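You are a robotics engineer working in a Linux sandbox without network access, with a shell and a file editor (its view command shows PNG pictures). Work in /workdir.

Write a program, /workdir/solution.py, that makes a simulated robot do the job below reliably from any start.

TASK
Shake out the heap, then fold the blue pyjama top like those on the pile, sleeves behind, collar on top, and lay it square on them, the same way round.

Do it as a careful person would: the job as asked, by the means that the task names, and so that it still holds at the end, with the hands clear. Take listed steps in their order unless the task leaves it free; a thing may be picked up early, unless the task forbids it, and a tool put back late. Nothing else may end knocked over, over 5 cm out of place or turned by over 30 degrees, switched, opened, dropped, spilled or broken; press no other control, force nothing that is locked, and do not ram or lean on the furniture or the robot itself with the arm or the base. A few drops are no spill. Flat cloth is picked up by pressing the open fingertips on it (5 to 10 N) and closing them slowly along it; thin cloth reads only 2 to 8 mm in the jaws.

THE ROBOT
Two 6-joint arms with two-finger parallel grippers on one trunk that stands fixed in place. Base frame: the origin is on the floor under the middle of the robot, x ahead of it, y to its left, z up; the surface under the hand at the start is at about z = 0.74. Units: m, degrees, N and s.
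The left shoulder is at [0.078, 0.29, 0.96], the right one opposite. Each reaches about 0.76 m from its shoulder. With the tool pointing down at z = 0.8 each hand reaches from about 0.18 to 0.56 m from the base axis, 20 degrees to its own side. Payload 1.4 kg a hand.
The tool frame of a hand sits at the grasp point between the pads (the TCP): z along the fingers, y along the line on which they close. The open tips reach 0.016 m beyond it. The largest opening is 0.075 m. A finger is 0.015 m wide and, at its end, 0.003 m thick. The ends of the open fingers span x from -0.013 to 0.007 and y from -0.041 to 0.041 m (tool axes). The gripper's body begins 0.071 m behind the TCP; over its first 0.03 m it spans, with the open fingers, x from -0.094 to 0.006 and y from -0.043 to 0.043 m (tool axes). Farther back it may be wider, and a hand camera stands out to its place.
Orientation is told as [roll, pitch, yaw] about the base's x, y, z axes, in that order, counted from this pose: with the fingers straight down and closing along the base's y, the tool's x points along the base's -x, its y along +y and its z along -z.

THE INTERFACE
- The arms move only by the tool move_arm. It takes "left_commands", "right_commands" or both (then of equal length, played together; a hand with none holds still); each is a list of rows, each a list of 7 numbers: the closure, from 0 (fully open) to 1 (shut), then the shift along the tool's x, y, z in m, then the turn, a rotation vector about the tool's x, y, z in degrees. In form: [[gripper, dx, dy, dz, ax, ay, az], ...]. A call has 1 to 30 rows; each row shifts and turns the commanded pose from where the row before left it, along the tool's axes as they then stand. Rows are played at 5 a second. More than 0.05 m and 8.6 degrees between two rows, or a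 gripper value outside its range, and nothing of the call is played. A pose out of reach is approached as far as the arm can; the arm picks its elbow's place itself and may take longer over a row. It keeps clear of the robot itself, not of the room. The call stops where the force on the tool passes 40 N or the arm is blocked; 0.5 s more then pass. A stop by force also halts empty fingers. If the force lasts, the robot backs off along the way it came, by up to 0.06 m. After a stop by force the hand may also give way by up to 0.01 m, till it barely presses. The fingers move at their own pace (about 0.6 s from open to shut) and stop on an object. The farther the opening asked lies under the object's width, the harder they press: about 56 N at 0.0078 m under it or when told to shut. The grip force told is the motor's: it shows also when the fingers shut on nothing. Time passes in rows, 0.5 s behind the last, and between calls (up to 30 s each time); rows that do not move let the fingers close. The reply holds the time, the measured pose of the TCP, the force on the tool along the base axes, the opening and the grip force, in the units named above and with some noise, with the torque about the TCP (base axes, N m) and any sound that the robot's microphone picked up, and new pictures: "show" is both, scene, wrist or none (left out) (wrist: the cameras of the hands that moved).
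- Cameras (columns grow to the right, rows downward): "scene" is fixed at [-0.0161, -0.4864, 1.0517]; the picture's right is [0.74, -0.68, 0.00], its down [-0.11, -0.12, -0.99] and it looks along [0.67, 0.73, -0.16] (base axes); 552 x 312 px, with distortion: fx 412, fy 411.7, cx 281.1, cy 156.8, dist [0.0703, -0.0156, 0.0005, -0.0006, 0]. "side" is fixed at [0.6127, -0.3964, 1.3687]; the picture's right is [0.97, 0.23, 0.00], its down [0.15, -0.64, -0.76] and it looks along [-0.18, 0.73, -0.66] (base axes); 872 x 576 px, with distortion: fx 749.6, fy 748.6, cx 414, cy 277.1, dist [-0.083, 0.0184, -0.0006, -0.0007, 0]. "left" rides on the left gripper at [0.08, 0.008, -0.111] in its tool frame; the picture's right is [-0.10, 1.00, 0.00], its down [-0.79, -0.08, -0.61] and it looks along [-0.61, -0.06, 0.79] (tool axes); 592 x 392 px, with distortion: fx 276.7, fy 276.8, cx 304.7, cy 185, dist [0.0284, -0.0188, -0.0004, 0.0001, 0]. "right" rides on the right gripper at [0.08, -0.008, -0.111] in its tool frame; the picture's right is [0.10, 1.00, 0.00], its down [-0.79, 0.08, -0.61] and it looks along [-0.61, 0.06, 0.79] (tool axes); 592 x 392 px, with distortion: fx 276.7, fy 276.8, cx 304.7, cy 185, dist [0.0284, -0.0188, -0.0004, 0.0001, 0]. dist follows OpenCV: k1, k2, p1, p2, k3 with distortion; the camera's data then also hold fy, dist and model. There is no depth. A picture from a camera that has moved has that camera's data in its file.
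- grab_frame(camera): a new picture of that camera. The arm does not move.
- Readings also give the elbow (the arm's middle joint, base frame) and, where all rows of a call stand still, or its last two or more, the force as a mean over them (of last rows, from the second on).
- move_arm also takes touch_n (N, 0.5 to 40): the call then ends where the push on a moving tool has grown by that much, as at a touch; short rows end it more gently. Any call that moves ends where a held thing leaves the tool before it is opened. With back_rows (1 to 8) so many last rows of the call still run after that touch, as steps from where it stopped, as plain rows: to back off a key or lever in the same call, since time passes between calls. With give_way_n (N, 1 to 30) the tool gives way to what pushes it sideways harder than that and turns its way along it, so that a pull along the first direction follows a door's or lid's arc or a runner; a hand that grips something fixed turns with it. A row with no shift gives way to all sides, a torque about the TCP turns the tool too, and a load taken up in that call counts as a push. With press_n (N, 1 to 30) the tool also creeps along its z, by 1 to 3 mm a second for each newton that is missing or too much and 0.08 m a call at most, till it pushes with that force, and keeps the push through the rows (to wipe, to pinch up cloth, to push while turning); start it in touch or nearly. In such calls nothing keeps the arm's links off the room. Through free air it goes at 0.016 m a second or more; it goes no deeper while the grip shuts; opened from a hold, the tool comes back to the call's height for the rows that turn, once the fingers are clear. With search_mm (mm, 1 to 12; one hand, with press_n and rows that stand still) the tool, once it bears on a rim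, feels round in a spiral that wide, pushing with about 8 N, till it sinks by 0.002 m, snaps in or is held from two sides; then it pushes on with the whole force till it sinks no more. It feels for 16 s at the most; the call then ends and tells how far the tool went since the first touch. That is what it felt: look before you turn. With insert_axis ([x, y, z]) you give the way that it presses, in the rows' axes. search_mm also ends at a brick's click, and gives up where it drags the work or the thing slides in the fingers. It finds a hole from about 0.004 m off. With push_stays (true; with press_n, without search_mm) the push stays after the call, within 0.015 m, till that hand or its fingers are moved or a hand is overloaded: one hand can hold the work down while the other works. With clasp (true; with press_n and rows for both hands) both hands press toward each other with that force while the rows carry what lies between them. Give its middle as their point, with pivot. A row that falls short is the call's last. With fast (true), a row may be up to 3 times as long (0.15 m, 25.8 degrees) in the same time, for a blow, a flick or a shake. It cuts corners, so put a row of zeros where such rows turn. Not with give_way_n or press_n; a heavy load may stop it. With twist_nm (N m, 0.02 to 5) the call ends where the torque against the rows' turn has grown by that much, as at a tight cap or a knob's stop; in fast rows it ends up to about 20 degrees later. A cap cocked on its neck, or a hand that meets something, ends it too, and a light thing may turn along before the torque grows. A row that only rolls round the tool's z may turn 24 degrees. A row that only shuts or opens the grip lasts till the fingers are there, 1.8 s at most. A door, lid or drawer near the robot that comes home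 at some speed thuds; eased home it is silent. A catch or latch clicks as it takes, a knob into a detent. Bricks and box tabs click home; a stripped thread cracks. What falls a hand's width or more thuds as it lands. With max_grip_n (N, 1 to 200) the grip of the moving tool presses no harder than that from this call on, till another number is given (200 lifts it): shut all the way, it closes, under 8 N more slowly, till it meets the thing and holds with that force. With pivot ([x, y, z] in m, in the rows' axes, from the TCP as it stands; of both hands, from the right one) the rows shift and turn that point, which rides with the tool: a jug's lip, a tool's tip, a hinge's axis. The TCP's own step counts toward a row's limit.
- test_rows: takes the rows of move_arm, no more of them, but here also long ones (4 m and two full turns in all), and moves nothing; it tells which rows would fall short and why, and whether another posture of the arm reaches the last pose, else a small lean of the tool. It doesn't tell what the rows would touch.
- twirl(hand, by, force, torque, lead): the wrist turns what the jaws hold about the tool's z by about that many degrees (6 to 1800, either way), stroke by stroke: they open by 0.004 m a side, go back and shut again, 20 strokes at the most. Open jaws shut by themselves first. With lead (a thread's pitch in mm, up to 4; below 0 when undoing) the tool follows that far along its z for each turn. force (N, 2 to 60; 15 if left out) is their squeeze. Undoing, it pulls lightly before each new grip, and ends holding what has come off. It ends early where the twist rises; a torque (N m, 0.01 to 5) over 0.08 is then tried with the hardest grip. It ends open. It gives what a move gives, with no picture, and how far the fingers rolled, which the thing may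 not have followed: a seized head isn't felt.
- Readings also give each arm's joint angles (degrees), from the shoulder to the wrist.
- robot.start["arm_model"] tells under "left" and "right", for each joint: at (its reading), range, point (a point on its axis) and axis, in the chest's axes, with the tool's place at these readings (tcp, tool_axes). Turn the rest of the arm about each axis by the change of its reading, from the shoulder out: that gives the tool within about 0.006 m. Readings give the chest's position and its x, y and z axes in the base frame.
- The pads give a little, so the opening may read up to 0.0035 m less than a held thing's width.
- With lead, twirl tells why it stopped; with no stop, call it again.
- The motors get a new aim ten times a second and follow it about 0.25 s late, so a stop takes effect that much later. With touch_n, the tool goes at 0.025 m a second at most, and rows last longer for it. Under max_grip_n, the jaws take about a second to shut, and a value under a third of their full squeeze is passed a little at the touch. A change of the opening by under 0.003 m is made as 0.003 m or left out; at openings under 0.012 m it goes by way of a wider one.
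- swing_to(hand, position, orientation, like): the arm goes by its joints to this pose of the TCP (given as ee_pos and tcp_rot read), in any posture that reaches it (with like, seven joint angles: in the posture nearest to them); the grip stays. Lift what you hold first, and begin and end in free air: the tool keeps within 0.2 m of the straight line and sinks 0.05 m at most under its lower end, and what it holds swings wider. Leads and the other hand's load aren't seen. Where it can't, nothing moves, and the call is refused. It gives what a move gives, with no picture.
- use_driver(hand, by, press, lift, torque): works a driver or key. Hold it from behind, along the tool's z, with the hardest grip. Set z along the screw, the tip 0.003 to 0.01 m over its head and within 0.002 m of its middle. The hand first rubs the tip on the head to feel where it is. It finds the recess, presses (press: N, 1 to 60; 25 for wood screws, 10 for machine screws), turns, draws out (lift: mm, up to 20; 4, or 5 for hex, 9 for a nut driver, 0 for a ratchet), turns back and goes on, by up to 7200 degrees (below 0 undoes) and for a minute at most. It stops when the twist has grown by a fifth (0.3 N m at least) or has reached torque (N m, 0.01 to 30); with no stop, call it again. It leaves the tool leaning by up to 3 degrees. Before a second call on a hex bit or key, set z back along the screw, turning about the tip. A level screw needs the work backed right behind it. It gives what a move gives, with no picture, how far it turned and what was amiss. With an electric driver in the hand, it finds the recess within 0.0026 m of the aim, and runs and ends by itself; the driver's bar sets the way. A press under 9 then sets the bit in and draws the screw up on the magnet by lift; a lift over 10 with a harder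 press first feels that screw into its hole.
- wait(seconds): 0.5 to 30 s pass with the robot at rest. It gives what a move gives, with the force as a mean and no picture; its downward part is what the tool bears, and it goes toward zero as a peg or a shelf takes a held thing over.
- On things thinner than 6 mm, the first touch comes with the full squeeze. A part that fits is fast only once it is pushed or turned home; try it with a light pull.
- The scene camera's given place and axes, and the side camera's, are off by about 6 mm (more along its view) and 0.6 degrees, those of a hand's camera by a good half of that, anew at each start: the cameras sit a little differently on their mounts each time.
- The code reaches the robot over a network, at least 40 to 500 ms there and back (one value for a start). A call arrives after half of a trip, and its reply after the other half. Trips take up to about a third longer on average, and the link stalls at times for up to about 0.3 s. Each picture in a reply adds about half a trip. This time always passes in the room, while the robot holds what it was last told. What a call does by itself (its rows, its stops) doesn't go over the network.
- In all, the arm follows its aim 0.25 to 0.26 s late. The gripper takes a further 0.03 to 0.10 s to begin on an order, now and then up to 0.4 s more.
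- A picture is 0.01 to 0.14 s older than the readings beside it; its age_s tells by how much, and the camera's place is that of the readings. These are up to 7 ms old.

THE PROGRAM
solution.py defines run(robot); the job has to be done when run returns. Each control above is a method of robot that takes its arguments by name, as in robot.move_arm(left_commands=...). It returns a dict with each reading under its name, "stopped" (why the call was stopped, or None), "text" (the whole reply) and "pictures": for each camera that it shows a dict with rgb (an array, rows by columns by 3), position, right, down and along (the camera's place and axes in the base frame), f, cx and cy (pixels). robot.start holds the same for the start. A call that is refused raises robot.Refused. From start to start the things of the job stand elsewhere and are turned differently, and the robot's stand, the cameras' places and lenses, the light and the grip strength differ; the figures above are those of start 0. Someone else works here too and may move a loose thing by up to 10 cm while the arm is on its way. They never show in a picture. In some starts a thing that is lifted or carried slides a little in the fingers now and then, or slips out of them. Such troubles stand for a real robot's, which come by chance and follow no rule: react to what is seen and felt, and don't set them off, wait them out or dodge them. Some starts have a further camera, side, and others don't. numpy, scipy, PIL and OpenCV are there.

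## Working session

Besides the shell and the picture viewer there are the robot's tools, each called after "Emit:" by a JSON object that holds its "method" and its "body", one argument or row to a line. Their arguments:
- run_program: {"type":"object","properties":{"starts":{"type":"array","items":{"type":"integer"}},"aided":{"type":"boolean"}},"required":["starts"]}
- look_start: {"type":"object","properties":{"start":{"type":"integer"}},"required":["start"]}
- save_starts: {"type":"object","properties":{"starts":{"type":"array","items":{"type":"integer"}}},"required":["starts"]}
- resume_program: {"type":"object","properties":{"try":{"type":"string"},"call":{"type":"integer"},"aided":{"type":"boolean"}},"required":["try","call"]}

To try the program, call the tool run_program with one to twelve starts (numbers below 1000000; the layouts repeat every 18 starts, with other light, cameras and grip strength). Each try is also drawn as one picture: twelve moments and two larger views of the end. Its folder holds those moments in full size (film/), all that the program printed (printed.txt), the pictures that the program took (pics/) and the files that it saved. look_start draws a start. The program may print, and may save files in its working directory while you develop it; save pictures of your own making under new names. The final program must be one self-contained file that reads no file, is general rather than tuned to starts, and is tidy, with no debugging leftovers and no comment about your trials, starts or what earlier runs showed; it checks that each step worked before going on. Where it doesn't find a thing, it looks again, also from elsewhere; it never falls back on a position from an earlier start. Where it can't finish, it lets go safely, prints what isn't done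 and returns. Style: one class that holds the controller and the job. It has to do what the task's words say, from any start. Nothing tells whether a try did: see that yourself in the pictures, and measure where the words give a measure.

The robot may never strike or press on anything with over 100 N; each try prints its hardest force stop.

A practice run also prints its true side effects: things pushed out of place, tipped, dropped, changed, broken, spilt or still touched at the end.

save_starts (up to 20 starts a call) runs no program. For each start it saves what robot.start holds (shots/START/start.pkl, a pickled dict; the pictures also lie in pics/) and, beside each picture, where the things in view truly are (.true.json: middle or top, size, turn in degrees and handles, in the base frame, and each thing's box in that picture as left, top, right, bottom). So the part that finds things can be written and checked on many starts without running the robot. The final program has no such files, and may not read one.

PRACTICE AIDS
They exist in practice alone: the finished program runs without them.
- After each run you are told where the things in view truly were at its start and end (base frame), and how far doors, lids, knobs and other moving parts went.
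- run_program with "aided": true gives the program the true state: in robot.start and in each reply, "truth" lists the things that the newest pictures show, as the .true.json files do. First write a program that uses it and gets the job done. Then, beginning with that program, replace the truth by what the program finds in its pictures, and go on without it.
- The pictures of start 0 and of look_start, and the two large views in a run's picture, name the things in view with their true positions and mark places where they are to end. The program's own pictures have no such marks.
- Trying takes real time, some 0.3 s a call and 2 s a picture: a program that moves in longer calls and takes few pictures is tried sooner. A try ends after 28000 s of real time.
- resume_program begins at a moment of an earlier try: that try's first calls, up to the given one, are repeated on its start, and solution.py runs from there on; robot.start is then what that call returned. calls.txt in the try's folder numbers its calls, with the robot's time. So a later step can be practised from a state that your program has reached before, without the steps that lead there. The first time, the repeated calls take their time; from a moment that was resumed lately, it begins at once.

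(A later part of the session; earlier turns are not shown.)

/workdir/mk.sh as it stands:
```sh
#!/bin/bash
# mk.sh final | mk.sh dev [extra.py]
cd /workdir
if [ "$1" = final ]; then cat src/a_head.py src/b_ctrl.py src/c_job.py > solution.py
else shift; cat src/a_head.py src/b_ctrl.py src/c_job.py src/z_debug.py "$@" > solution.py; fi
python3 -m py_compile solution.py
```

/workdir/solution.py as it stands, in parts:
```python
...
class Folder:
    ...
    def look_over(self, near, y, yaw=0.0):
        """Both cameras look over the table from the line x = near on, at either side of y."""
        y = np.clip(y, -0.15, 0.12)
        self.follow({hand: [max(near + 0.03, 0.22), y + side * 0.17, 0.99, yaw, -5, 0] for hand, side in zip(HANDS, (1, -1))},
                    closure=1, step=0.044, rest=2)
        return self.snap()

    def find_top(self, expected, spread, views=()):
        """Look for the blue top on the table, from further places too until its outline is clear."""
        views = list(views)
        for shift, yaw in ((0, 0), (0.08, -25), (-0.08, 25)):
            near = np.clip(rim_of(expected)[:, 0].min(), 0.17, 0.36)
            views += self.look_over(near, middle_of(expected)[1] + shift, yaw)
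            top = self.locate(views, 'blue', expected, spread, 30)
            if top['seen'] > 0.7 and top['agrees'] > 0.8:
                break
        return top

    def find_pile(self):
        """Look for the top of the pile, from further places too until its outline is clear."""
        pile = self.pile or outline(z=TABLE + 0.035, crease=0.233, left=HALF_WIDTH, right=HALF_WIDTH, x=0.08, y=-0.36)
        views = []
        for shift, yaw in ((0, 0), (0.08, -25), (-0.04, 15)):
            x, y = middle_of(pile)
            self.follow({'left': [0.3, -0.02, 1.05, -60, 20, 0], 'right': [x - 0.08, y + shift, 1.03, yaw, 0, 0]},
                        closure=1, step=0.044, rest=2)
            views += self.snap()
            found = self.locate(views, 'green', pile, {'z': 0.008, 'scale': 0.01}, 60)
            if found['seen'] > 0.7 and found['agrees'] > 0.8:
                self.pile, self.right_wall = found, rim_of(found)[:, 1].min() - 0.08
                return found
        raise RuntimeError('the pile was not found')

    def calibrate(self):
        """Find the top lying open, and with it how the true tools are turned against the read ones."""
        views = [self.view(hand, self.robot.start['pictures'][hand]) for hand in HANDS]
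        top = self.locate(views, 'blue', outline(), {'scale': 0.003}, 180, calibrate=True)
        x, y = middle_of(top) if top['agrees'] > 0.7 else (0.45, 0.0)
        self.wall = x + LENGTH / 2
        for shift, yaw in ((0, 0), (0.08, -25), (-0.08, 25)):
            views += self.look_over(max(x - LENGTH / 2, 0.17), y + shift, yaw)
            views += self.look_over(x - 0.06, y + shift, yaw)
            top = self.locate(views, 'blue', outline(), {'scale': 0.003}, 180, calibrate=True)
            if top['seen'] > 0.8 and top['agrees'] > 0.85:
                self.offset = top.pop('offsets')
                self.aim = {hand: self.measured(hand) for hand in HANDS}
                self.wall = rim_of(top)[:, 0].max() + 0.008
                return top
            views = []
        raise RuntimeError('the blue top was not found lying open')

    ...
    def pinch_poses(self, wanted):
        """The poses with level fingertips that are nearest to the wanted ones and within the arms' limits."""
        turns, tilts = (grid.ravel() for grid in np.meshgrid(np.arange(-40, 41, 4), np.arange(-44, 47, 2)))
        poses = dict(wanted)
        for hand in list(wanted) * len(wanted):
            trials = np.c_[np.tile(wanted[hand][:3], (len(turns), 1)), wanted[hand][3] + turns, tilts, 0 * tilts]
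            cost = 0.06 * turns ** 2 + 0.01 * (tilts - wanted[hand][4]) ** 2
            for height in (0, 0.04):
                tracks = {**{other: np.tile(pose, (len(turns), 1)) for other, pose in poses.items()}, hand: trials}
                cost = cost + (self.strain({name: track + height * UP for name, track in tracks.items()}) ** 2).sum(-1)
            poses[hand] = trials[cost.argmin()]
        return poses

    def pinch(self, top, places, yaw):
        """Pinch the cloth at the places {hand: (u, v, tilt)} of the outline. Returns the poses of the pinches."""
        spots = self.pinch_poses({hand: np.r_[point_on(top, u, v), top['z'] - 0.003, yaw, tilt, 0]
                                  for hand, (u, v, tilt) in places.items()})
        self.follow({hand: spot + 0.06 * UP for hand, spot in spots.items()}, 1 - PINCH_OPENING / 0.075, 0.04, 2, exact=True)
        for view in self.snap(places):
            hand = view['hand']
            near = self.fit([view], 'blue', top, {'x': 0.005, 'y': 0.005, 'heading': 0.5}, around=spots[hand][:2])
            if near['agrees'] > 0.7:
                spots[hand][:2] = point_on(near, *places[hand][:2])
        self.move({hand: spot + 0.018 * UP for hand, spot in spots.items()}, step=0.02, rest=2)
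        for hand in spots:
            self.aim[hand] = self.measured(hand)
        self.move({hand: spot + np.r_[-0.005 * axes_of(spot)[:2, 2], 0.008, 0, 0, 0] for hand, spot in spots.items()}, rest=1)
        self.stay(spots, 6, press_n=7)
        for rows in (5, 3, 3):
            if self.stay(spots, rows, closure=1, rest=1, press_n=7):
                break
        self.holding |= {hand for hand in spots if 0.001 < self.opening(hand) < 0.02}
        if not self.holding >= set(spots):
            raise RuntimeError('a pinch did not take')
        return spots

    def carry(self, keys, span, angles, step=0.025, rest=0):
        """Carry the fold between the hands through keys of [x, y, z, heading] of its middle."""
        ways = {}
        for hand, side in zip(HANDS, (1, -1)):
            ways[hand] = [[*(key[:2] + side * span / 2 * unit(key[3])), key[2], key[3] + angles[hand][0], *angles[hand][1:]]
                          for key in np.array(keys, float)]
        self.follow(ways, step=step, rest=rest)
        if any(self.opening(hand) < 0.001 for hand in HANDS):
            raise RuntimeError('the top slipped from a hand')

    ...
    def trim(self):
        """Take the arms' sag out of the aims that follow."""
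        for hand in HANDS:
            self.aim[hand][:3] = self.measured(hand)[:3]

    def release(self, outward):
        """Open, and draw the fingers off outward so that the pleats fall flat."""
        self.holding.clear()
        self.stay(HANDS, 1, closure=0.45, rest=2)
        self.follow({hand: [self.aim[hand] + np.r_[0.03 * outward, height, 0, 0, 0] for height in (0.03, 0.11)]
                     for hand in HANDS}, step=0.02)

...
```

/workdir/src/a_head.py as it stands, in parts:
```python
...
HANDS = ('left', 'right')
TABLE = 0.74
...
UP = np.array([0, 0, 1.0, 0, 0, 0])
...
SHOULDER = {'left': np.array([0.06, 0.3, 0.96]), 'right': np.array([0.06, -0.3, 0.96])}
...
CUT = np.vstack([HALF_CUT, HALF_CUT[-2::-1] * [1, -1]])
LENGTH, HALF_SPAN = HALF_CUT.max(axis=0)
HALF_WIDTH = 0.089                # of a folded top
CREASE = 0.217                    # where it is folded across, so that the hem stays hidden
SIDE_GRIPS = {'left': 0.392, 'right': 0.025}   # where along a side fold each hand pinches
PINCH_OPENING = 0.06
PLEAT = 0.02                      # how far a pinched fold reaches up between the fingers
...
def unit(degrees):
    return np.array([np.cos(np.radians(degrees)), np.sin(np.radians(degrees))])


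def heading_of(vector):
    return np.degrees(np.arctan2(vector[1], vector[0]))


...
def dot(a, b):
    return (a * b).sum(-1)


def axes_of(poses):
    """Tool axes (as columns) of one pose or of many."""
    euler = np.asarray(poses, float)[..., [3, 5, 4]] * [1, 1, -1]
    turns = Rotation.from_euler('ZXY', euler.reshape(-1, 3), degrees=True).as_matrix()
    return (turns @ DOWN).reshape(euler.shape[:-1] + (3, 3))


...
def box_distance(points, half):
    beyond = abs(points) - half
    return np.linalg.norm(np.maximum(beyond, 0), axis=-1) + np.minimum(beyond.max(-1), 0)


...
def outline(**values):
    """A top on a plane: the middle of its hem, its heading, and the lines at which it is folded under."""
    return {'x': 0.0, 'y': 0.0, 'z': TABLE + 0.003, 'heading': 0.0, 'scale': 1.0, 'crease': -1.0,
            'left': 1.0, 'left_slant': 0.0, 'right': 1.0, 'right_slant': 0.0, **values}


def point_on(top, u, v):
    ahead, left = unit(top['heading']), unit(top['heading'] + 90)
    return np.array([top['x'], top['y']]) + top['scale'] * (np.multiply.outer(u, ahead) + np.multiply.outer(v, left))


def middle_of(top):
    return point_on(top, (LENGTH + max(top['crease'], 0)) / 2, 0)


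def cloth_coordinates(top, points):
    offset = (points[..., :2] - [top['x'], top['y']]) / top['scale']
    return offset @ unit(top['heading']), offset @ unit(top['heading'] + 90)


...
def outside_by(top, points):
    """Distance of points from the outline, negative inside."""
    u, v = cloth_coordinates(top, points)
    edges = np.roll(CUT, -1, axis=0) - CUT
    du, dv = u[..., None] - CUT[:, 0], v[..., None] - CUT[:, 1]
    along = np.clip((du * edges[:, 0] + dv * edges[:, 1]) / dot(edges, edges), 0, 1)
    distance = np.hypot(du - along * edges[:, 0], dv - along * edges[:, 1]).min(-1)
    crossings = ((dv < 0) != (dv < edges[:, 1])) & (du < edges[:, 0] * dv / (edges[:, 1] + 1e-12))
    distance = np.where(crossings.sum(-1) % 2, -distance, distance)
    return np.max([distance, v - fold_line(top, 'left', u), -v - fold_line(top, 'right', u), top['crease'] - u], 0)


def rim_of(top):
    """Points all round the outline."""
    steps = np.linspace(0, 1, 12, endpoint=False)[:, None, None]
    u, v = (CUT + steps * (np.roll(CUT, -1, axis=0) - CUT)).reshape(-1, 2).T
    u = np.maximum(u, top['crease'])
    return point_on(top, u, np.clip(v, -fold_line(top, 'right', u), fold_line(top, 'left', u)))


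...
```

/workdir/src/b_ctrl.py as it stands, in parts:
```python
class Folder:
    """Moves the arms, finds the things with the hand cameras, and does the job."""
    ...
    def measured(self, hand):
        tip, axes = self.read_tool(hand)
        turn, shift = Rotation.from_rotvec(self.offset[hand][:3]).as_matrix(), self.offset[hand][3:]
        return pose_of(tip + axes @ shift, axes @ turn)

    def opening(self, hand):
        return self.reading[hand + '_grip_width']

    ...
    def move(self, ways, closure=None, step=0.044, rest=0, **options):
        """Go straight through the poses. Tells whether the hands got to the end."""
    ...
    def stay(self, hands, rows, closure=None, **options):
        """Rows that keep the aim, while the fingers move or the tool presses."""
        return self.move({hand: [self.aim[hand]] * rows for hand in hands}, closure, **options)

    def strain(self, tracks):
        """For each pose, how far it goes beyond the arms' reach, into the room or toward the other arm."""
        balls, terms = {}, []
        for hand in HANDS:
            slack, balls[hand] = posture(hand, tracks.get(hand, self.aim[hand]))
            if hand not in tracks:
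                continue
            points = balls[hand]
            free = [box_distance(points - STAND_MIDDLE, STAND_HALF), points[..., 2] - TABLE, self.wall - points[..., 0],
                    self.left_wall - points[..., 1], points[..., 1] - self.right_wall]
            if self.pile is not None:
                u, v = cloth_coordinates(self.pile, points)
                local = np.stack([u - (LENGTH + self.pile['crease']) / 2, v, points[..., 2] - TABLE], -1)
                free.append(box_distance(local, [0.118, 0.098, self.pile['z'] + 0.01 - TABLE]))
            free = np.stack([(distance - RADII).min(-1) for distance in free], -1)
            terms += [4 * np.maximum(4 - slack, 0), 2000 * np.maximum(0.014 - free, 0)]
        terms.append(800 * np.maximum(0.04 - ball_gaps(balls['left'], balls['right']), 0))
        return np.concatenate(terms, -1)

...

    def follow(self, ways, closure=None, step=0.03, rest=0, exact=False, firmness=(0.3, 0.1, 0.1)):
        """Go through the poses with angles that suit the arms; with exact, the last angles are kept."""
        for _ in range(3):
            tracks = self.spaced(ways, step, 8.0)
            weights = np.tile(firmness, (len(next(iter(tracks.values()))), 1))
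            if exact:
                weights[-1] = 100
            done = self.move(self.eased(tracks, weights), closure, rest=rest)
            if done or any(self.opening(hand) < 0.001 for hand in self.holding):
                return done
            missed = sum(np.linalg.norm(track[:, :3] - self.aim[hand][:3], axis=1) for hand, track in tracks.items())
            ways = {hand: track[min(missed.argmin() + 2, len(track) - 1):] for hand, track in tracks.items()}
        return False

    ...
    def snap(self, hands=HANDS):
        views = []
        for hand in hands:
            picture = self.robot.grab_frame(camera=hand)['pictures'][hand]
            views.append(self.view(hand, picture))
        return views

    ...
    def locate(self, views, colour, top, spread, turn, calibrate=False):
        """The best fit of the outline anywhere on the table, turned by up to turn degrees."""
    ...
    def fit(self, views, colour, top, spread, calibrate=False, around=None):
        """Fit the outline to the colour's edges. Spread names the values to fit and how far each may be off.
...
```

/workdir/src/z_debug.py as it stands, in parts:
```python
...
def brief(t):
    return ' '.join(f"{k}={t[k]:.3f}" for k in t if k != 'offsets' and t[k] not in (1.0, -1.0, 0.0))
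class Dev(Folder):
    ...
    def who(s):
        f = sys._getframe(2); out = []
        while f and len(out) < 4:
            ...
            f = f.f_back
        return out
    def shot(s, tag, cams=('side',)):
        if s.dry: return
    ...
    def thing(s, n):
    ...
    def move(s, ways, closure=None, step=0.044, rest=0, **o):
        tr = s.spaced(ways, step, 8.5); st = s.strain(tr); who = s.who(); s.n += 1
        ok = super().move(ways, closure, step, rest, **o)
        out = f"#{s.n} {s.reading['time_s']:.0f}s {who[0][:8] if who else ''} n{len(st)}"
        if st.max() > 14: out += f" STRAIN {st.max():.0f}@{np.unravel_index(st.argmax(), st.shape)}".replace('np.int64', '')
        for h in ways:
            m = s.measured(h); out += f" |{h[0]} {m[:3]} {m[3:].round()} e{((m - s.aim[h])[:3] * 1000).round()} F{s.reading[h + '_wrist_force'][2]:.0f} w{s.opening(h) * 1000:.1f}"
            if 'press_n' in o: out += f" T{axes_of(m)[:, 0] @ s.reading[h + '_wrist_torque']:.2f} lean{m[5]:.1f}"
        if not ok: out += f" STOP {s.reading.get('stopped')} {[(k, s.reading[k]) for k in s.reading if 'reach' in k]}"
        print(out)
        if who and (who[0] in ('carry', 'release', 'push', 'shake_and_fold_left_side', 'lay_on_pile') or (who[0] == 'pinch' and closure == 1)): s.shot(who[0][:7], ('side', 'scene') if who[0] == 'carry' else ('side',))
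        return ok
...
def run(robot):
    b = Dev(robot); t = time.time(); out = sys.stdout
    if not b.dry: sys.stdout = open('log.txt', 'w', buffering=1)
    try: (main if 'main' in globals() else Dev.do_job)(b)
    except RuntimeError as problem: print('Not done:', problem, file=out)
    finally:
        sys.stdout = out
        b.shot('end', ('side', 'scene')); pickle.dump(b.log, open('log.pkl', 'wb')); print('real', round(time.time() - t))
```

View /workdir/tmp/a.png

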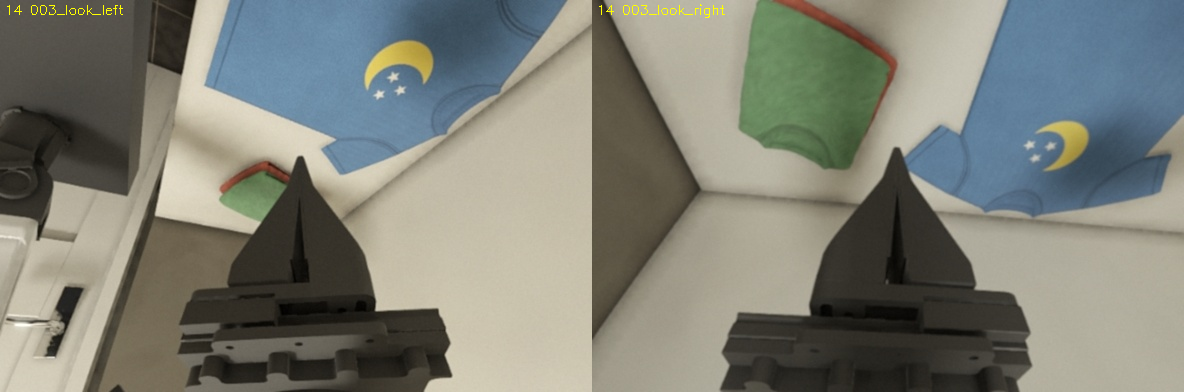

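```bash
cd /workdir; mkdir -p old1; cp src/* old1/; python3 - <<'P'
import re
p='src/a_head.py'; s=open(p).read()
s=s.replace("""CREASE = 0.217                    # where it is folded across, so that the hem stays hidden
SIDE_GRIPS = {'left': 0.392, 'right': 0.025}   # where along a side fold each hand pinches
""","""CREASE = 0.22                     # where it is folded across, so that the hem stays hidden
PILE_TOP = TABLE + 0.042
PILE_HALF = np.array([0.115, 0.095])
CREASE_GRIP = 0.14                # how far from the middle each hand pinches the crease
SIDE_GRIPS = {'left': 0.24, 'right': 0.392}   # where along the left fold each hand pinches
REACH = 0.735                     # from the left shoulder, with room to choose the hand's angles
""")
s=s.replace("""'scale': 1.0, 'crease': -1.0,
""","""'scale': 1.0, 'crease': -1.0, 'hem': -1.0,
""")
s=s.replace("""    distance = np.where(crossings.sum(-1) % 2, -distance, distance)
""","""    distance = np.where(crossings.sum(-1) % 2, -distance, distance)
    distance = np.minimum(distance, np.maximum(u - top['hem'], abs(v) - CUT[0, 1]))
""")
open(p,'w').write(s)
p='src/b_ctrl.py'; s=open(p).read()
s=s.replace("firmness=(0.3, 0.1, 0.1)","firmness=(0.3, 0.15, 0.06)")
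s=s.replace("free.append(box_distance(local, [0.118, 0.098, self.pile['z'] + 0.01 - TABLE]))","free.append(box_distance(local, np.r_[PILE_HALF, PILE_TOP - TABLE]))")
open(p,'w').write(s)
P
cat > src/c_job.py <<'P'
    def look_over(self, near, y, yaw=0.0):
        """Both cameras look over the table from the line x = near on, at either side of y."""
        y = np.clip(y, -0.15, 0.12)
        self.follow({hand: [max(near + 0.03, 0.22), y + side * 0.17, 0.99, yaw, -5, 0] for hand, side in zip(HANDS, (1, -1))},
                    closure=1, step=0.044, rest=2)
        return self.snap()

    def find_top(self, expected, spread, seen=0.7, agrees=0.8):
        """Look for the blue top on the table, from further places too until its outline is clear."""
        views = []
        for shift, yaw in ((0, 0), (0.08, -25), (-0.08, 25)):
            near = np.clip(rim_of(expected)[:, 0].min(), 0.17, 0.36)
            views += self.look_over(near, middle_of(expected)[1] + shift, yaw)
            top = self.locate(views, 'blue', expected, spread, 30)
            if top['seen'] > seen and top['agrees'] > agrees:
                break
        return top

    def look_at_pile(self, pile, shift=0.0, yaw=0.0):
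        x, y = middle_of(pile)
        self.follow({'left': [0.3, 0.1, 1.03, -30, 10, 0], 'right': [max(x - 0.09, 0.25), y + shift, 1.0, yaw, -12, 0]},
                    closure=1, step=0.044, rest=2)
        return self.snap(['right'])

    def find_pile(self):
        """Look for the top of the pile, from further places too until its outline is clear."""
        pile = self.pile or outline(z=PILE_TOP - 0.005, crease=0.233, left=HALF_WIDTH, right=HALF_WIDTH, x=0.05, y=-0.38)
        views = []
        for shift, yaw in ((0, 0), (0.08, -25), (-0.04, 15)):
            views += self.look_at_pile(pile, shift, yaw)
            found = self.locate(views, 'green', {**pile, 'scale': 1.0}, {'scale': 0.03}, 60)
            if found['seen'] > 0.7 and found['agrees'] > 0.8:
                self.pile = found
                return found
        raise RuntimeError('the pile was not found')

    def calibrate(self):
        """Find the top lying open, and with it how the true tools are turned against the read ones."""
        views = [self.view(hand, self.robot.start['pictures'][hand]) for hand in HANDS]
        top = self.locate(views, 'blue', outline(), {'scale': 0.003}, 180, calibrate=True)
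        x, y = middle_of(top) if top['agrees'] > 0.7 else (0.45, 0.0)
        self.wall = x + LENGTH / 2
        for shift, yaw in ((0, 0), (0.08, -25), (-0.08, 25)):
            views += self.look_over(max(x - LENGTH / 2, 0.17), y + shift, yaw)
            views += self.look_over(x - 0.06, y + shift, yaw)
            top = self.locate(views, 'blue', outline(), {'scale': 0.003}, 180, calibrate=True)
            if top['seen'] > 0.8 and top['agrees'] > 0.85:
                self.offset = top.pop('offsets')
                self.aim = {hand: self.measured(hand) for hand in HANDS}
                self.wall = rim_of(top)[:, 0].max()
                return top
            views = []
        raise RuntimeError('the blue top was not found lying open')

    # ------------------------------------------------------------ handling cloth

    def pinch_poses(self, wanted):
        """The poses with level fingertips that are nearest to the wanted ones and within the arms' limits."""
        turns, tilts = (grid.ravel() for grid in np.meshgrid(np.arange(-40, 41, 4), np.arange(-44, 47, 2)))
        poses = dict(wanted)
        for hand in list(wanted) * len(wanted):
            trials = np.c_[np.tile(wanted[hand][:3], (len(turns), 1)), wanted[hand][3] + turns, tilts, 0 * tilts]
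            cost = 0.06 * turns ** 2 + 0.01 * (tilts - wanted[hand][4]) ** 2
            for height in (0, 0.04):
                tracks = {**{other: np.tile(pose, (len(turns), 1)) for other, pose in poses.items()}, hand: trials}
                cost = cost + (self.strain({name: track + height * UP for name, track in tracks.items()}) ** 2).sum(-1)
            poses[hand] = trials[cost.argmin()]
        return poses

    def pinch(self, top, places, yaw, opening=PINCH_OPENING, press=7):
        """Pinch the cloth at the places {hand: (u, v, tilt)} of the outline. Returns (u, v) of where it is held."""
        spots = self.pinch_poses({hand: np.r_[point_on(top, u, v), top['z'] - 0.003, yaw, tilt, 0]
                                  for hand, (u, v, tilt) in places.items()})
        self.follow({hand: spot + 0.06 * UP for hand, spot in spots.items()}, 1 - opening / 0.075, 0.04, 2, exact=True)
        seen = {}
        for view in self.snap():
            hand = view['hand']
            near = self.fit([view], 'blue', top, {'x': 0.005, 'y': 0.005, 'heading': 0.5}, around=spots[hand][:2])
            seen[hand] = near if near['agrees'] > 0.6 else top
            spots[hand][:2] = point_on(seen[hand], *places[hand][:2])
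        self.move({hand: spot + 0.018 * UP for hand, spot in spots.items()}, step=0.02, rest=2)
        self.aim = {hand: self.measured(hand) for hand in HANDS}
        self.move({hand: spot + np.r_[-0.015 * axes_of(spot)[:2, 2], 0.008, 0, 0, 0] for hand, spot in spots.items()}, rest=1)
        self.stay(HANDS, 6, press_n=press)
        for rows in (5, 3, 3):
            if self.stay(HANDS, rows, closure=1, rest=1, press_n=press):
                break
        self.holding = {hand for hand in HANDS if 0.001 < self.opening(hand) < 0.02}
        if len(self.holding) < 2:
            raise RuntimeError('a pinch did not take')
        return {hand: cloth_coordinates(seen[hand], self.measured(hand)) for hand in HANDS}

    def carry(self, ways, step=0.025, rest=0):
        self.follow(ways, step=step, rest=rest)
        if any(self.opening(hand) < 0.001 for hand in HANDS):
            raise RuntimeError('the top slipped from a hand')

    def held_fold(self):
        """Middle and direction of the line from the right hand to the left, and its length."""
        left, right = (self.measured(hand)[:2] for hand in HANDS)
        return (left + right) / 2, heading_of(left - right), np.linalg.norm(left - right)

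    @staticmethod
    def spanned(keys, span, angles):
        """Ways for both hands, a span apart, through keys of [x, y, z, direction] of the line between them."""
        return {hand: [[*(key[:2] + side * span / 2 * unit(key[3])), key[2], key[3] + angles[hand][0], *angles[hand][1:]]
                       for key in np.array(keys, float)] for hand, side in zip(HANDS, (1, -1))}

    def trim(self):
        """Take the arms' sag out of the aims that follow."""
        for hand in HANDS:
            self.aim[hand][:3] = self.measured(hand)[:3]

    def release(self, outward):
        """Open, and draw the fingers off outward so that the pleats fall flat."""
        self.holding.clear()
        self.stay(HANDS, 1, closure=0.45, rest=2)
        self.follow({hand: [self.aim[hand] + np.r_[0.03 * outward, height, 0, 0, 0] for height in (0.03, 0.11)]
                     for hand in HANDS}, step=0.02)

    # ------------------------------------------------------------ moving the pile

    @staticmethod
    def moved(pile, middle, heading):
        turned = {**pile, 'heading': heading}
        x, y = middle - middle_of(turned) + [pile['x'], pile['y']]
        return {**turned, 'x': x, 'y': y}

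    @staticmethod
    def on_pile(pile, ahead, left):
        return middle_of(pile) + np.multiply.outer(ahead, unit(pile['heading'])) + np.multiply.outer(left, unit(pile['heading'] + 90))

    def place_in_reach(self, pile):
        """The pile moved just so far that the left hand reaches over all of it."""
        middle = middle_of(pile)
        for distance in np.arange(0, 0.4, 0.01):
            heading = pile['heading'] - np.clip(110 * distance, 0, max(pile['heading'] + 22, 0))
            across = (heading + pile['heading']) / 2 + 90
            way = heading_of([np.clip(middle[0], 0.39, self.wall - 0.25) - middle[0], distance])
            goal = self.moved(pile, middle + distance * unit(np.clip(way, across - 22, across + 22)), heading)
            if np.linalg.norm(self.on_pile(goal, -0.093, -HALF_WIDTH) - SHOULDER['left'][:2]) < REACH:
                break
        return goal

    def push_pile(self, goal):
        """Slide the pile with the right fingertips, from the spot on its side that also turns it as wanted."""
        pile, turn = self.pile, goal['heading'] - self.pile['heading']
        side = np.sign((middle_of(goal) - middle_of(pile)) @ unit(pile['heading'] + 90))
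        spots = np.linspace(-0.06, 0.06, 49)
        starts, ends = (self.on_pile(shape, spots, -side * PILE_HALF[1]) for shape in (pile, goal))
        levers, ways = (starts + ends - middle_of(pile) - middle_of(goal)) / 2, ends - starts
        turns = (levers[:, 0] * ways[:, 1] - levers[:, 1] * ways[:, 0]) / (0.08 ** 2 + dot(levers, levers))
        best = abs(np.degrees(turns) - turn).argmin()
        clear = -side * unit(pile['heading'] + 90)
        lean = -6 if side > 0 else -38
        pose = lambda point, gap, height: np.r_[point + gap * clear, TABLE + height, pile['heading'], 0, lean]
        self.follow({'right': pose(starts[best], 0.03, 0.11)}, closure=1, step=0.044)
        self.pile = None
        self.follow({'right': pose(starts[best], 0.03, 0.025)}, step=0.02, rest=1)
        self.aim['right'][:3] = self.measured('right')[:3]
        self.follow({'right': [pose(starts[best], 0.02, 0.012), pose(ends[best], 0, 0.012)]}, step=0.012, rest=1)
        self.follow({'right': [pose(ends[best], 0.025, 0.02), pose(ends[best], 0.035, 0.12)]})
        self.pile = goal

    # ------------------------------------------------------------ the job

    def shake_and_fold_across(self, top, grip=CREASE_GRIP):
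        """Lift the top by its crease, shake it, and lay it down, collar to the right, on its hem half."""
        self.pinch(top, {'left': (CREASE, grip, 0), 'right': (CREASE, -grip, 0)}, top['heading'] + 90)
        (x, y), direction, span = self.held_fold()
        span += 0.004
        angles = {hand: (0, self.measured(hand)[4], 0) for hand in HANDS}
        self.carry(self.spanned([[x, y, TABLE + 0.04, direction], [x - 0.02, y, 1.03, direction]], span, angles))
        hang = dict(self.aim)
        self.move({hand: [hang[hand] + [side * 0.02, 0, side * 0.008, 0, 0, 0] for side in (1, -1) * 3] + [hang[hand]]
                   for hand in HANDS}, step=0.046, rest=4)
        heading, middle = -85, np.array([np.clip(self.wall - 0.26, 0.405, 0.44), 0.0])
        key = lambda way, height: [*(middle + way * unit(heading)), TABLE + height, heading + 90]
        self.carry(self.spanned([key(0.13, 0.26)], span, angles), rest=4)
        self.trim()
        angles = {hand: (0, tilt, -25) for hand, (_, tilt, _) in angles.items()}
        self.carry(self.spanned([key(0.125, 0.212), key(-0.02, 0.083)], span, angles), 0.015)
        self.trim()
        self.carry(self.spanned([key(-0.075, 0.028), key(-0.115 + PLEAT, 0.02)], span, angles), 0.015)
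        self.release(-unit(heading))
        return self.moved(outline(z=TABLE + 0.005, crease=CREASE - 0.003, hem=2 * CREASE - 0.01), middle, heading)

    def pile_seen_by_hands(self):
        """The pile as each hand sees it from where it will let go."""
        pile = self.pile
        spots = {hand: self.on_pile(pile, u - (LENGTH + CREASE) / 2, HALF_WIDTH) for hand, u in SIDE_GRIPS.items()}
        self.follow({hand: np.r_[spots[hand], PILE_TOP + 0.08, pile['heading'], tilt, lean]
                     for hand, tilt, lean in (('left', 14, -35), ('right', -14, -20))}, closure=0.2, step=0.04, rest=2)
        seen = {}
        for view in self.snap():
            near = self.fit([view], 'green', {**pile, 'scale': 1.0}, {'x': 0.02, 'y': 0.02, 'heading': 1.5, 'scale': 0.03},
                            around=spots[view['hand']])
            seen[view['hand']] = near if near['agrees'] > 0.7 else pile
        return seen

    def fold_sides_onto_pile(self, top, piles, higher=0.02, **pinching):
        """Lift the top by its left fold line and lay it on the pile, to the right and back, sleeves underneath."""
        held = self.pinch(top, {'left': (SIDE_GRIPS['left'], HALF_WIDTH, 14), 'right': (SIDE_GRIPS['right'], HALF_WIDTH, -14)},
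                          top['heading'], **pinching)
        (x, y), direction, span = self.held_fold()
        tilts = {hand: self.measured(hand)[4] for hand in HANDS}
        angles = {hand: (-180, tilts[hand], 0) for hand in HANDS}
        self.carry(self.spanned([[x, y, TABLE + 0.04, direction], [x - 0.06, y, 0.98, direction], [0.42, y - 0.03, 1.14, direction + 15]],
                                span + 0.004, angles))
        heading = self.pile['heading']

        def over_pile(*keys):
            return {hand: [np.r_[self.on_pile(piles[hand], held[hand][0] - (LENGTH + CREASE) / 2 + taut, left), PILE_TOP + height,
                                 heading, tilts[hand], lean] for left, height in keys]
                    for hand, taut, lean in (('left', -0.002, -35), ('right', 0.002, -20))}

        self.carry(over_pile((0.13, 0.37)), rest=4)
        self.trim()
        self.carry(over_pile((0.125, 0.335), (-0.04, 0.195 + higher)), 0.02)
        self.trim()
        self.carry(over_pile((-0.089, 0.158 + higher)), 0.015, rest=2)
        self.carry(over_pile((0.03, 0.05)), 0.015)
        self.trim()
        self.carry(over_pile((0.05, 0.032), (0.076, 0.024)), 0.015)
        self.release(unit(heading + 90))

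    def do_job(self):
        top = self.calibrate()
        self.right_wall = rim_of(self.find_pile())[:, 1].min() - 0.08
        top = self.shake_and_fold_across(self.find_top(top, {'scale': 0.003}))


def run(robot):
    try:
        Folder(robot).do_job()
    except RuntimeError as problem:
        print('Not done:', problem)
P
cat > dev/f2.py <<'P'
def variant(s):
    f = list(s.robot.start['left_ee_pos']); return VAR.get(tuple(f), {})
def tell(s, tag, cams=('side', 'scene')):
    s.n += 1; s.shot(tag, cams)
    if s.dry: return
    T = s.thing('blue')
    if T: print('  TELL', s.n, tag, T.get('own_corners'), 'neck', T.get('neck'), 'top', T.get('top_z'), 'corners', T.get('corners'))
    for c in ('green', 'red'):
        T = s.thing(c)
        if T: print('     ', c, T['centre'], T['yaw'] + 90)
def main(s):
    V = variant(s); print('VARIANT', V)
    top = s.calibrate()
    s.right_wall = rim_of(s.find_pile())[:, 1].min() - 0.08
    top = s.shake_and_fold_across(s.find_top(top, {'scale': 0.003}), V.get('grip', 0.14))
    home = s.find_pile(); tell(s, 'crossed')
    for _ in range(2):
        goal = s.place_in_reach(s.pile); d = np.linalg.norm(middle_of(goal) - middle_of(s.pile)); print('GOAL', middle_of(goal), goal['heading'], d)
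        if d < 0.025: break
        s.push_pile(goal); s.find_pile(); tell(s, 'pushed')
    piles = s.pile_seen_by_hands()
    for h in HANDS: print('  PILE', h, brief(piles[h]), middle_of(piles[h]))
    s.follow({h: s.aim[h] + 0.1 * UP for h in HANDS}, step=0.044)
    top = s.find_top(top, {'scale': 0.005, 'crease': 0.02, 'hem': 0.02}, 0.5, 0.5)
    s.fold_sides_onto_pile(top, piles, **V.get('pinch', {}))
    s.locate(s.look_at_pile(s.pile), 'blue', {**s.pile, 'z': PILE_TOP + 0.012}, {'left': 0.02, 'right': 0.02, 'crease': 0.02}, 10); tell(s, 'laid')
    if np.linalg.norm(middle_of(home) - middle_of(s.pile)) > 0.02:
        s.push_pile(home); s.locate(s.look_at_pile(s.pile), 'blue', {**s.pile, 'z': PILE_TOP + 0.012}, {'left': 0.02, 'right': 0.02, 'crease': 0.02}, 10)
    tell(s, 'back')
P
cat > tools/var.py <<'P'
import sys,pickle
V=eval(sys.argv[1]); print('VAR =',{tuple(pickle.load(open(f'/workdir/shots/{n}/start.pkl','rb'))['left_ee_pos']):v for n,v in V.items()})
P
python3 tools/var.py "{13:{'pinch':{'opening':0.075}},20:{'pinch':{'opening':0.075}},24:{'pinch':{'opening':0.075},'grip':0.12},10:{'pinch':{'press':10}},23:{'pinch':{'press':10},'grip':0.12},17:{'pinch':{'press':10}},7:{'grip':0.12},19:{'grip':0.12},9:{'grip':0.155},14:{'grip':0.155}}" > dev/var.py; cat dev/var.py
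python3 - <<'P'
p='/workdir/src/z_debug.py'; s=open(p).read()
s=s.replace("""        if who and (who[0] in ('carry', 'release', 'push', 'shake_and_fold_left_side', 'lay_on_pile') or (who[0] == 'pinch' and closure == 1)): s.shot(who[0][:7], ('side', 'scene') if who[0] == 'carry' else ('side',))""",
"""        if who and (who[0] in ('carry', 'release', 'push_pile', 'shake_and_fold_across') or (who[0] == 'pinch' and closure == 1)):
            s.shot(who[0][:7], ('side', 'scene') if who[0] == 'carry' else ('side',))
            T = s.thing('blue')
            if T and who[0] == 'carry': print('      hem', T.get('own_corners', [])[:2], 'slv', T.get('own_corners', [])[2:], 'neck', T.get('neck'))
            if who[0] == 'carry' and rest == 4 and not s.dry: s.snap()""")
open(p,'w').write(s)
P
./mk.sh dev dev/f2.py dev/var.py; python3 tools/dry.py 14 | cut -c1-220
```

```text
VAR = {(0.3009, 0.1446, 0.992): {'pinch': {'opening': 0.075}}, (0.2601, 0.0841, 0.998): {'pinch': {'opening': 0.075}}, (0.3009, 0.1443, 0.9986): {'pinch': {'opening': 0.075}, 'grip': 0.12}, (0.2947, 0.1576, 0.9915): {'pinch': {'press': 10}}, (0.3165, 0.1122, 0.9524): {'pinch': {'press': 10}, 'grip': 0.12}, (0.3259, 0.2257, 0.991): {'pinch': {'press': 10}}, (0.3014, 0.1485, 1.0104): {'grip': 0.12}, (0.3008, 0.1486, 1.003): {'grip': 0.12}, (0.3016, 0.1469, 0.9815): {'grip': 0.155}, (0.3228, 0.0941, 0.9523): {'grip': 0.155}}
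===== 14
VARIANT {'grip': 0.155}
#1 2s look_ove n2 |l [0.267 0.1   0.99 ] [-0. -1.  0.] e[0. 0. 0.] F-1 w4.0 |r [ 0.267 -0.24   0.99 ] [ 0. -2.  0.] e[0. 0. 0.] F-0 w4.0
#2 4s look_ove n4 |l [0.432 0.1   0.99 ] [-1.  8. -7.] e[0. 0. 0.] F-1 w4.0 |r [ 0.432 -0.24   0.99 ] [-0.  5.  4.] e[0. 0. 0.] F-0 w4.0
#3 6s look_at_ n5 |l [0.3  0.1  1.03] [-27.   9.  -5.] e[0. 0. 0.] F-1 w4.0 |r [ 0.301 -0.38   1.   ] [ 0. -1. -2.] e[0. 0. 0.] F-0 w4.0
#4 9s look_ove n6 |l [0.264 0.1   0.99 ] [-2. -2. -1.] e[0. 0. 0.] F-1 w4.0 |r [ 0.264 -0.24   0.99 ] [ 0. -3. -1.] e[ 0. -0.  0.] F-0 w4.0
#5 12s pinch n12 |l [0.461 0.085 0.8  ] [89. -0. -0.] e[ 0. -0.  0.] F-1 w60.0 |r [ 0.454 -0.225  0.8  ] [89. -0. -0.] e[ 0. -0.  0.] F-0 w60.0
#6 14s pinch n3 |l [0.461 0.085 0.758] [89. -0.  0.] e[0. 0. 0.] F-1 w60.0 |r [ 0.454 -0.225  0.758] [89. -0. -0.] e[ 0. -0.  0.] F-0 w60.0
#7 16s pinch n1 |l [0.461 0.085 0.748] [89. -0.  0.] e[0. 0. 0.] F-1 w60.0 |r [ 0.454 -0.225  0.748] [89. -0.  0.] e[0. 0. 0.] F-0 w60.0
#8 18s pinch n6 |l [0.461 0.085 0.748] [89. -0.  0.] e[0. 0. 3.] F-1 w60.0 T0.01 lean0.0 |r [ 0.454 -0.225  0.748] [89. -0.  0.] e[0. 0. 3.] F-0 w60.0 T0.02 lean0.0
#9 20s pinch n5 |l [0.461 0.085 0.748] [89. -0.  0.] e[0. 0. 3.] F-1 w4.0 T0.01 lean0.0 |r [ 0.454 -0.225  0.748] [89. -0.  0.] e[0. 0. 3.] F-0 w4.0 T0.02 lean0.0
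#10 23s carry n13 |l [0.441 0.087 1.033] [ 89.  -2. -11.] e[ 0. -0.  3.] F-1 w4.0 |r [ 0.434 -0.227  1.033] [ 89.   1. -10.] e[-0.  0.  3.] F-0 w4.0
#11 26s shake_an n7 STRAIN 22@((0), (3)) |l [0.441 0.087 1.033] [ 89.  -2. -11.] e[ 0. -0.  3.] F-1 w4.0 |r [ 0.434 -0.227  1.033] [ 89.   1. -10.] e[-0.  0.  3.] F-0 w4.0
#12 33s carry n26 |l [ 0.596 -0.116  1.003] [ 12.  23. -52.] e[0. 0. 3.] F-1 w4.0 |r [ 0.284 -0.143  1.003] [  9.   6. -10.] e[0. 0. 3.] F-0 w4.0
#13 38s carry n21 |l [0.583 0.034 0.823] [  6.   3. -51.] e[0. 0. 0.] F-1 w4.0 |r [0.27  0.006 0.823] [  5.   0. -25.] e[ 0. -0.  0.] F-0 w4.0
#14 41s carry n8 |l [0.577 0.108 0.76 ] [  6.   1. -46.] e[0. 0. 0.] F-1 w4.0 |r [0.264 0.081 0.76 ] [  6.  -7. -11.] e[0. 0. 0.] F-0 w4.0
#15 42s release n1 |l [0.577 0.108 0.76 ] [  6.   1. -46.] e[0. 0. 0.] F-1 w41.2 |r [0.264 0.081 0.76 ] [  6.  -7. -11.] e[0. 0. 0.] F-0 w41.2
#16 45s release n7 |l [0.574 0.138 0.87 ] [  6.   3. -46.] e[0. 0. 0.] F-1 w41.2 |r [0.261 0.111 0.87 ] [ 6. -5. -0.] e[ 0. -0.  0.] F-0 w41.2
#17 49s look_at_ n14 |l [0.3  0.1  1.03] [-29.   9. -13.] e[0. 0. 0.] F-1 w4.0 |r [ 0.368 -0.477  1.   ] [  1.  -2. -14.] e[ 0.  0. -0.] F-0 w4.0
GOAL [ 0.455 -0.327] -22.0 0.15000000000000002
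#19 51s push_pil n5 |r [ 0.45  -0.607  0.85 ] [-18.   2. -16.] e[0. 0. 0.] F-0 w4.0
#20 53s push_pil n5 |r [ 0.45  -0.607  0.765] [-19.   1. -17.] e[0. 0. 0.] F-0 w4.0
#21 57s push_pil n17 |r [ 0.455 -0.429  0.752] [-20.  -0.  -6.] e[0. 0. 0.] F-0 w4.0
#22 59s push_pil n5 |r [ 0.443 -0.462  0.86 ] [-20.  -0.  -6.] e[0. 0. 0.] F-0 w4.0
#23 61s look_at_ n5 |l [0.3  0.1  1.03] [-30.  10.  -9.] e[0. 0. 0.] F-1 w4.0 |r [ 0.365 -0.327  1.   ] [-2.  2. -5.] e[0. 0. 0.] F-0 w4.0
GOAL [ 0.455 -0.327] -22.0 0.0
#25 65s pile_see n10 |l [ 0.401 -0.209  0.862] [-23.  33. -13.] e[0. 0. 0.] F-1 w60.0 |r [ 0.542 -0.266  0.862] [-17.  -2.  21.] e[0. 0. 0.] F-0 w60.0
  PILE left x=0.139 y=-0.199 z=0.777 heading=-22.000 crease=0.233 left=0.089 right=0.089 [ 0.455 -0.327]
  PILE right x=0.139 y=-0.199 z=0.777 heading=-22.000 crease=0.233 left=0.089 right=0.089 [ 0.455 -0.327]
#26 66s  n3 |l [ 0.401 -0.209  0.962] [-23.  39. -22.] e[0. 0. 0.] F-1 w60.0 |r [ 0.542 -0.266  0.962] [-14.  11.  14.] e[0. 0. 0.] F-0 w60.0
#27 70s look_ove n12 |l [0.22 0.17 0.99] [-1. -0. -8.] e[ 0.  0. -0.] F-1 w4.0 |r [ 0.22 -0.17  0.99] [-1. -3.  5.] e[ 0.  0. -0.] F-0 w4.0
#28 74s pinch n14 |l [0.509 0.101 0.802] [-85.  18.   0.] e[0. 0. 0.] F-1 w60.0 |r [ 0.522 -0.051  0.802] [-85. -14.  -0.] e[ 0. -0.  0.] F-0 w60.0
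#29 76s pinch n3 |l [0.509 0.101 0.76 ] [-85.  18.  -0.] e[0. 0. 0.] F-1 w60.0 |r [ 0.522 -0.051  0.76 ] [-85. -14.  -0.] e[ 0. -0.  0.] F-0 w60.0
#30 77s pinch n1 |l [0.509 0.106 0.75 ] [-85.  18.   0.] e[0. 0. 0.] F-1 w60.0 |r [ 0.523 -0.054  0.75 ] [-85. -14.   0.] e[0. 0. 0.] F-0 w60.0
#31 79s pinch n6 |l [0.509 0.106 0.75 ] [-85.  18.   0.] e[0. 0. 3.] F-1 w60.0 T-0.01 lean0.0 |r [ 0.523 -0.054  0.75 ] [-85. -14.   0.] e[0. 0. 3.] F-0 w60.0 T-0.02 lean0.0
#32 81s pinch n5 |l [0.509 0.106 0.75 ] [-85.  18.   0.] e[0. 0. 3.] F-1 w4.0 T-0.01 lean0.0 |r [ 0.523 -0.054  0.75 ] [-85. -14.   0.] e[0. 0. 3.] F-0 w4.0 T-0.02 lean0.0
#33 86s carry n18 |l [0.392 0.073 1.143] [-72.  25.  21.] e[0. 0. 3.] F-1 w4.0 |r [ 0.448 -0.081  1.143] [-71. -13.  28.] e[0. 0. 3.] F-0 w4.0
#34 94s carry n30 |l [ 0.41  -0.168  1.155] [-22.  28. -60.] e[0. 0. 3.] F-1 w4.0 |r [ 0.562 -0.23   1.155] [-81. -50.  56.] e[0. 0. 3.] F-0 w4.0
#35 106s carry n47 |l [ 0.346 -0.326  0.997] [-21.  26. -56.] e[ 0.  0. -0.] F-1 w4.0 |r [ 0.498 -0.388  0.997] [-20.  14.   0.] e[0. 0. 0.] F-0 w4.0
#36 108s carry n7 |l [ 0.328 -0.371  0.96 ] [-30.  41. -52.] e[0. 0. 0.] F-1 w4.0 |r [ 0.48  -0.433  0.96 ] [-20.   9.  -8.] e[0. 0. 0.] F-0 w4.0
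#37 112s carry n12 |l [ 0.372 -0.261  0.832] [-22.  21. -38.] e[0. 0. 0.] F-1 w4.0 |r [ 0.525 -0.323  0.832] [-21.  -4.   7.] e[ 0. -0.  0.] F-0 w4.0
#38 114s carry n7 |l [ 0.39  -0.218  0.806] [-22.  30. -17.] e[ 0. -0.  0.] F-1 w4.0 |r [ 0.542 -0.28   0.806] [-22.  -5.  14.] e[ 0. -0.  0.] F-0 w4.0
#39 116s release n1 |l [ 0.39  -0.218  0.806] [-22.  30. -17.] e[ 0. -0.  0.] F-1 w41.2 |r [ 0.542 -0.28   0.806] [-22.  -5.  14.] e[ 0. -0.  0.] F-0 w41.2
#40 118s release n7 |l [ 0.401 -0.191  0.916] [-22.  33. -22.] e[ 0. -0.  0.] F-1 w41.2 |r [ 0.553 -0.252  0.916] [-15.   8.  14.] e[ 0. -0.  0.] F-0 w41.2
#41 121s look_at_ n8 |l [0.3  0.1  1.03] [-30.  14. -11.] e[ 0. -0.  0.] F-1 w4.0 |r [ 0.365 -0.327  1.   ] [-1.  2.  4.] e[0. 0. 0.] F-0 w4.0
#43 123s push_pil n9 |r [ 0.465 -0.196  0.85 ] [-17.  -1. -15.] e[ 0. -0.  0.] F-0 w4.0
#44 126s push_pil n5 |r [ 0.465 -0.196  0.765] [-22.  -0. -22.] e[ 0. -0.  0.] F-0 w4.0
#45 130s push_pil n18 |r [ 0.453 -0.374  0.752] [-22.  -0. -38.] e[0. 0. 0.] F-0 w4.0
#46 132s push_pil n5 |r [ 0.466 -0.342  0.86 ] [-21.   4. -33.] e[0. 0. 0.] F-0 w4.0
#47 135s look_at_ n9 |l [0.3  0.1  1.03] [-30.  11.  -5.] e[ 0. -0.  0.] F-1 w4.0 |r [ 0.368 -0.477  1.   ] [ -0.  -5. -22.] e[0. 0. 0.] F-0 w4.0
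real 6
WALLS far/left/right [0.026 0.05  0.104] time 135
```

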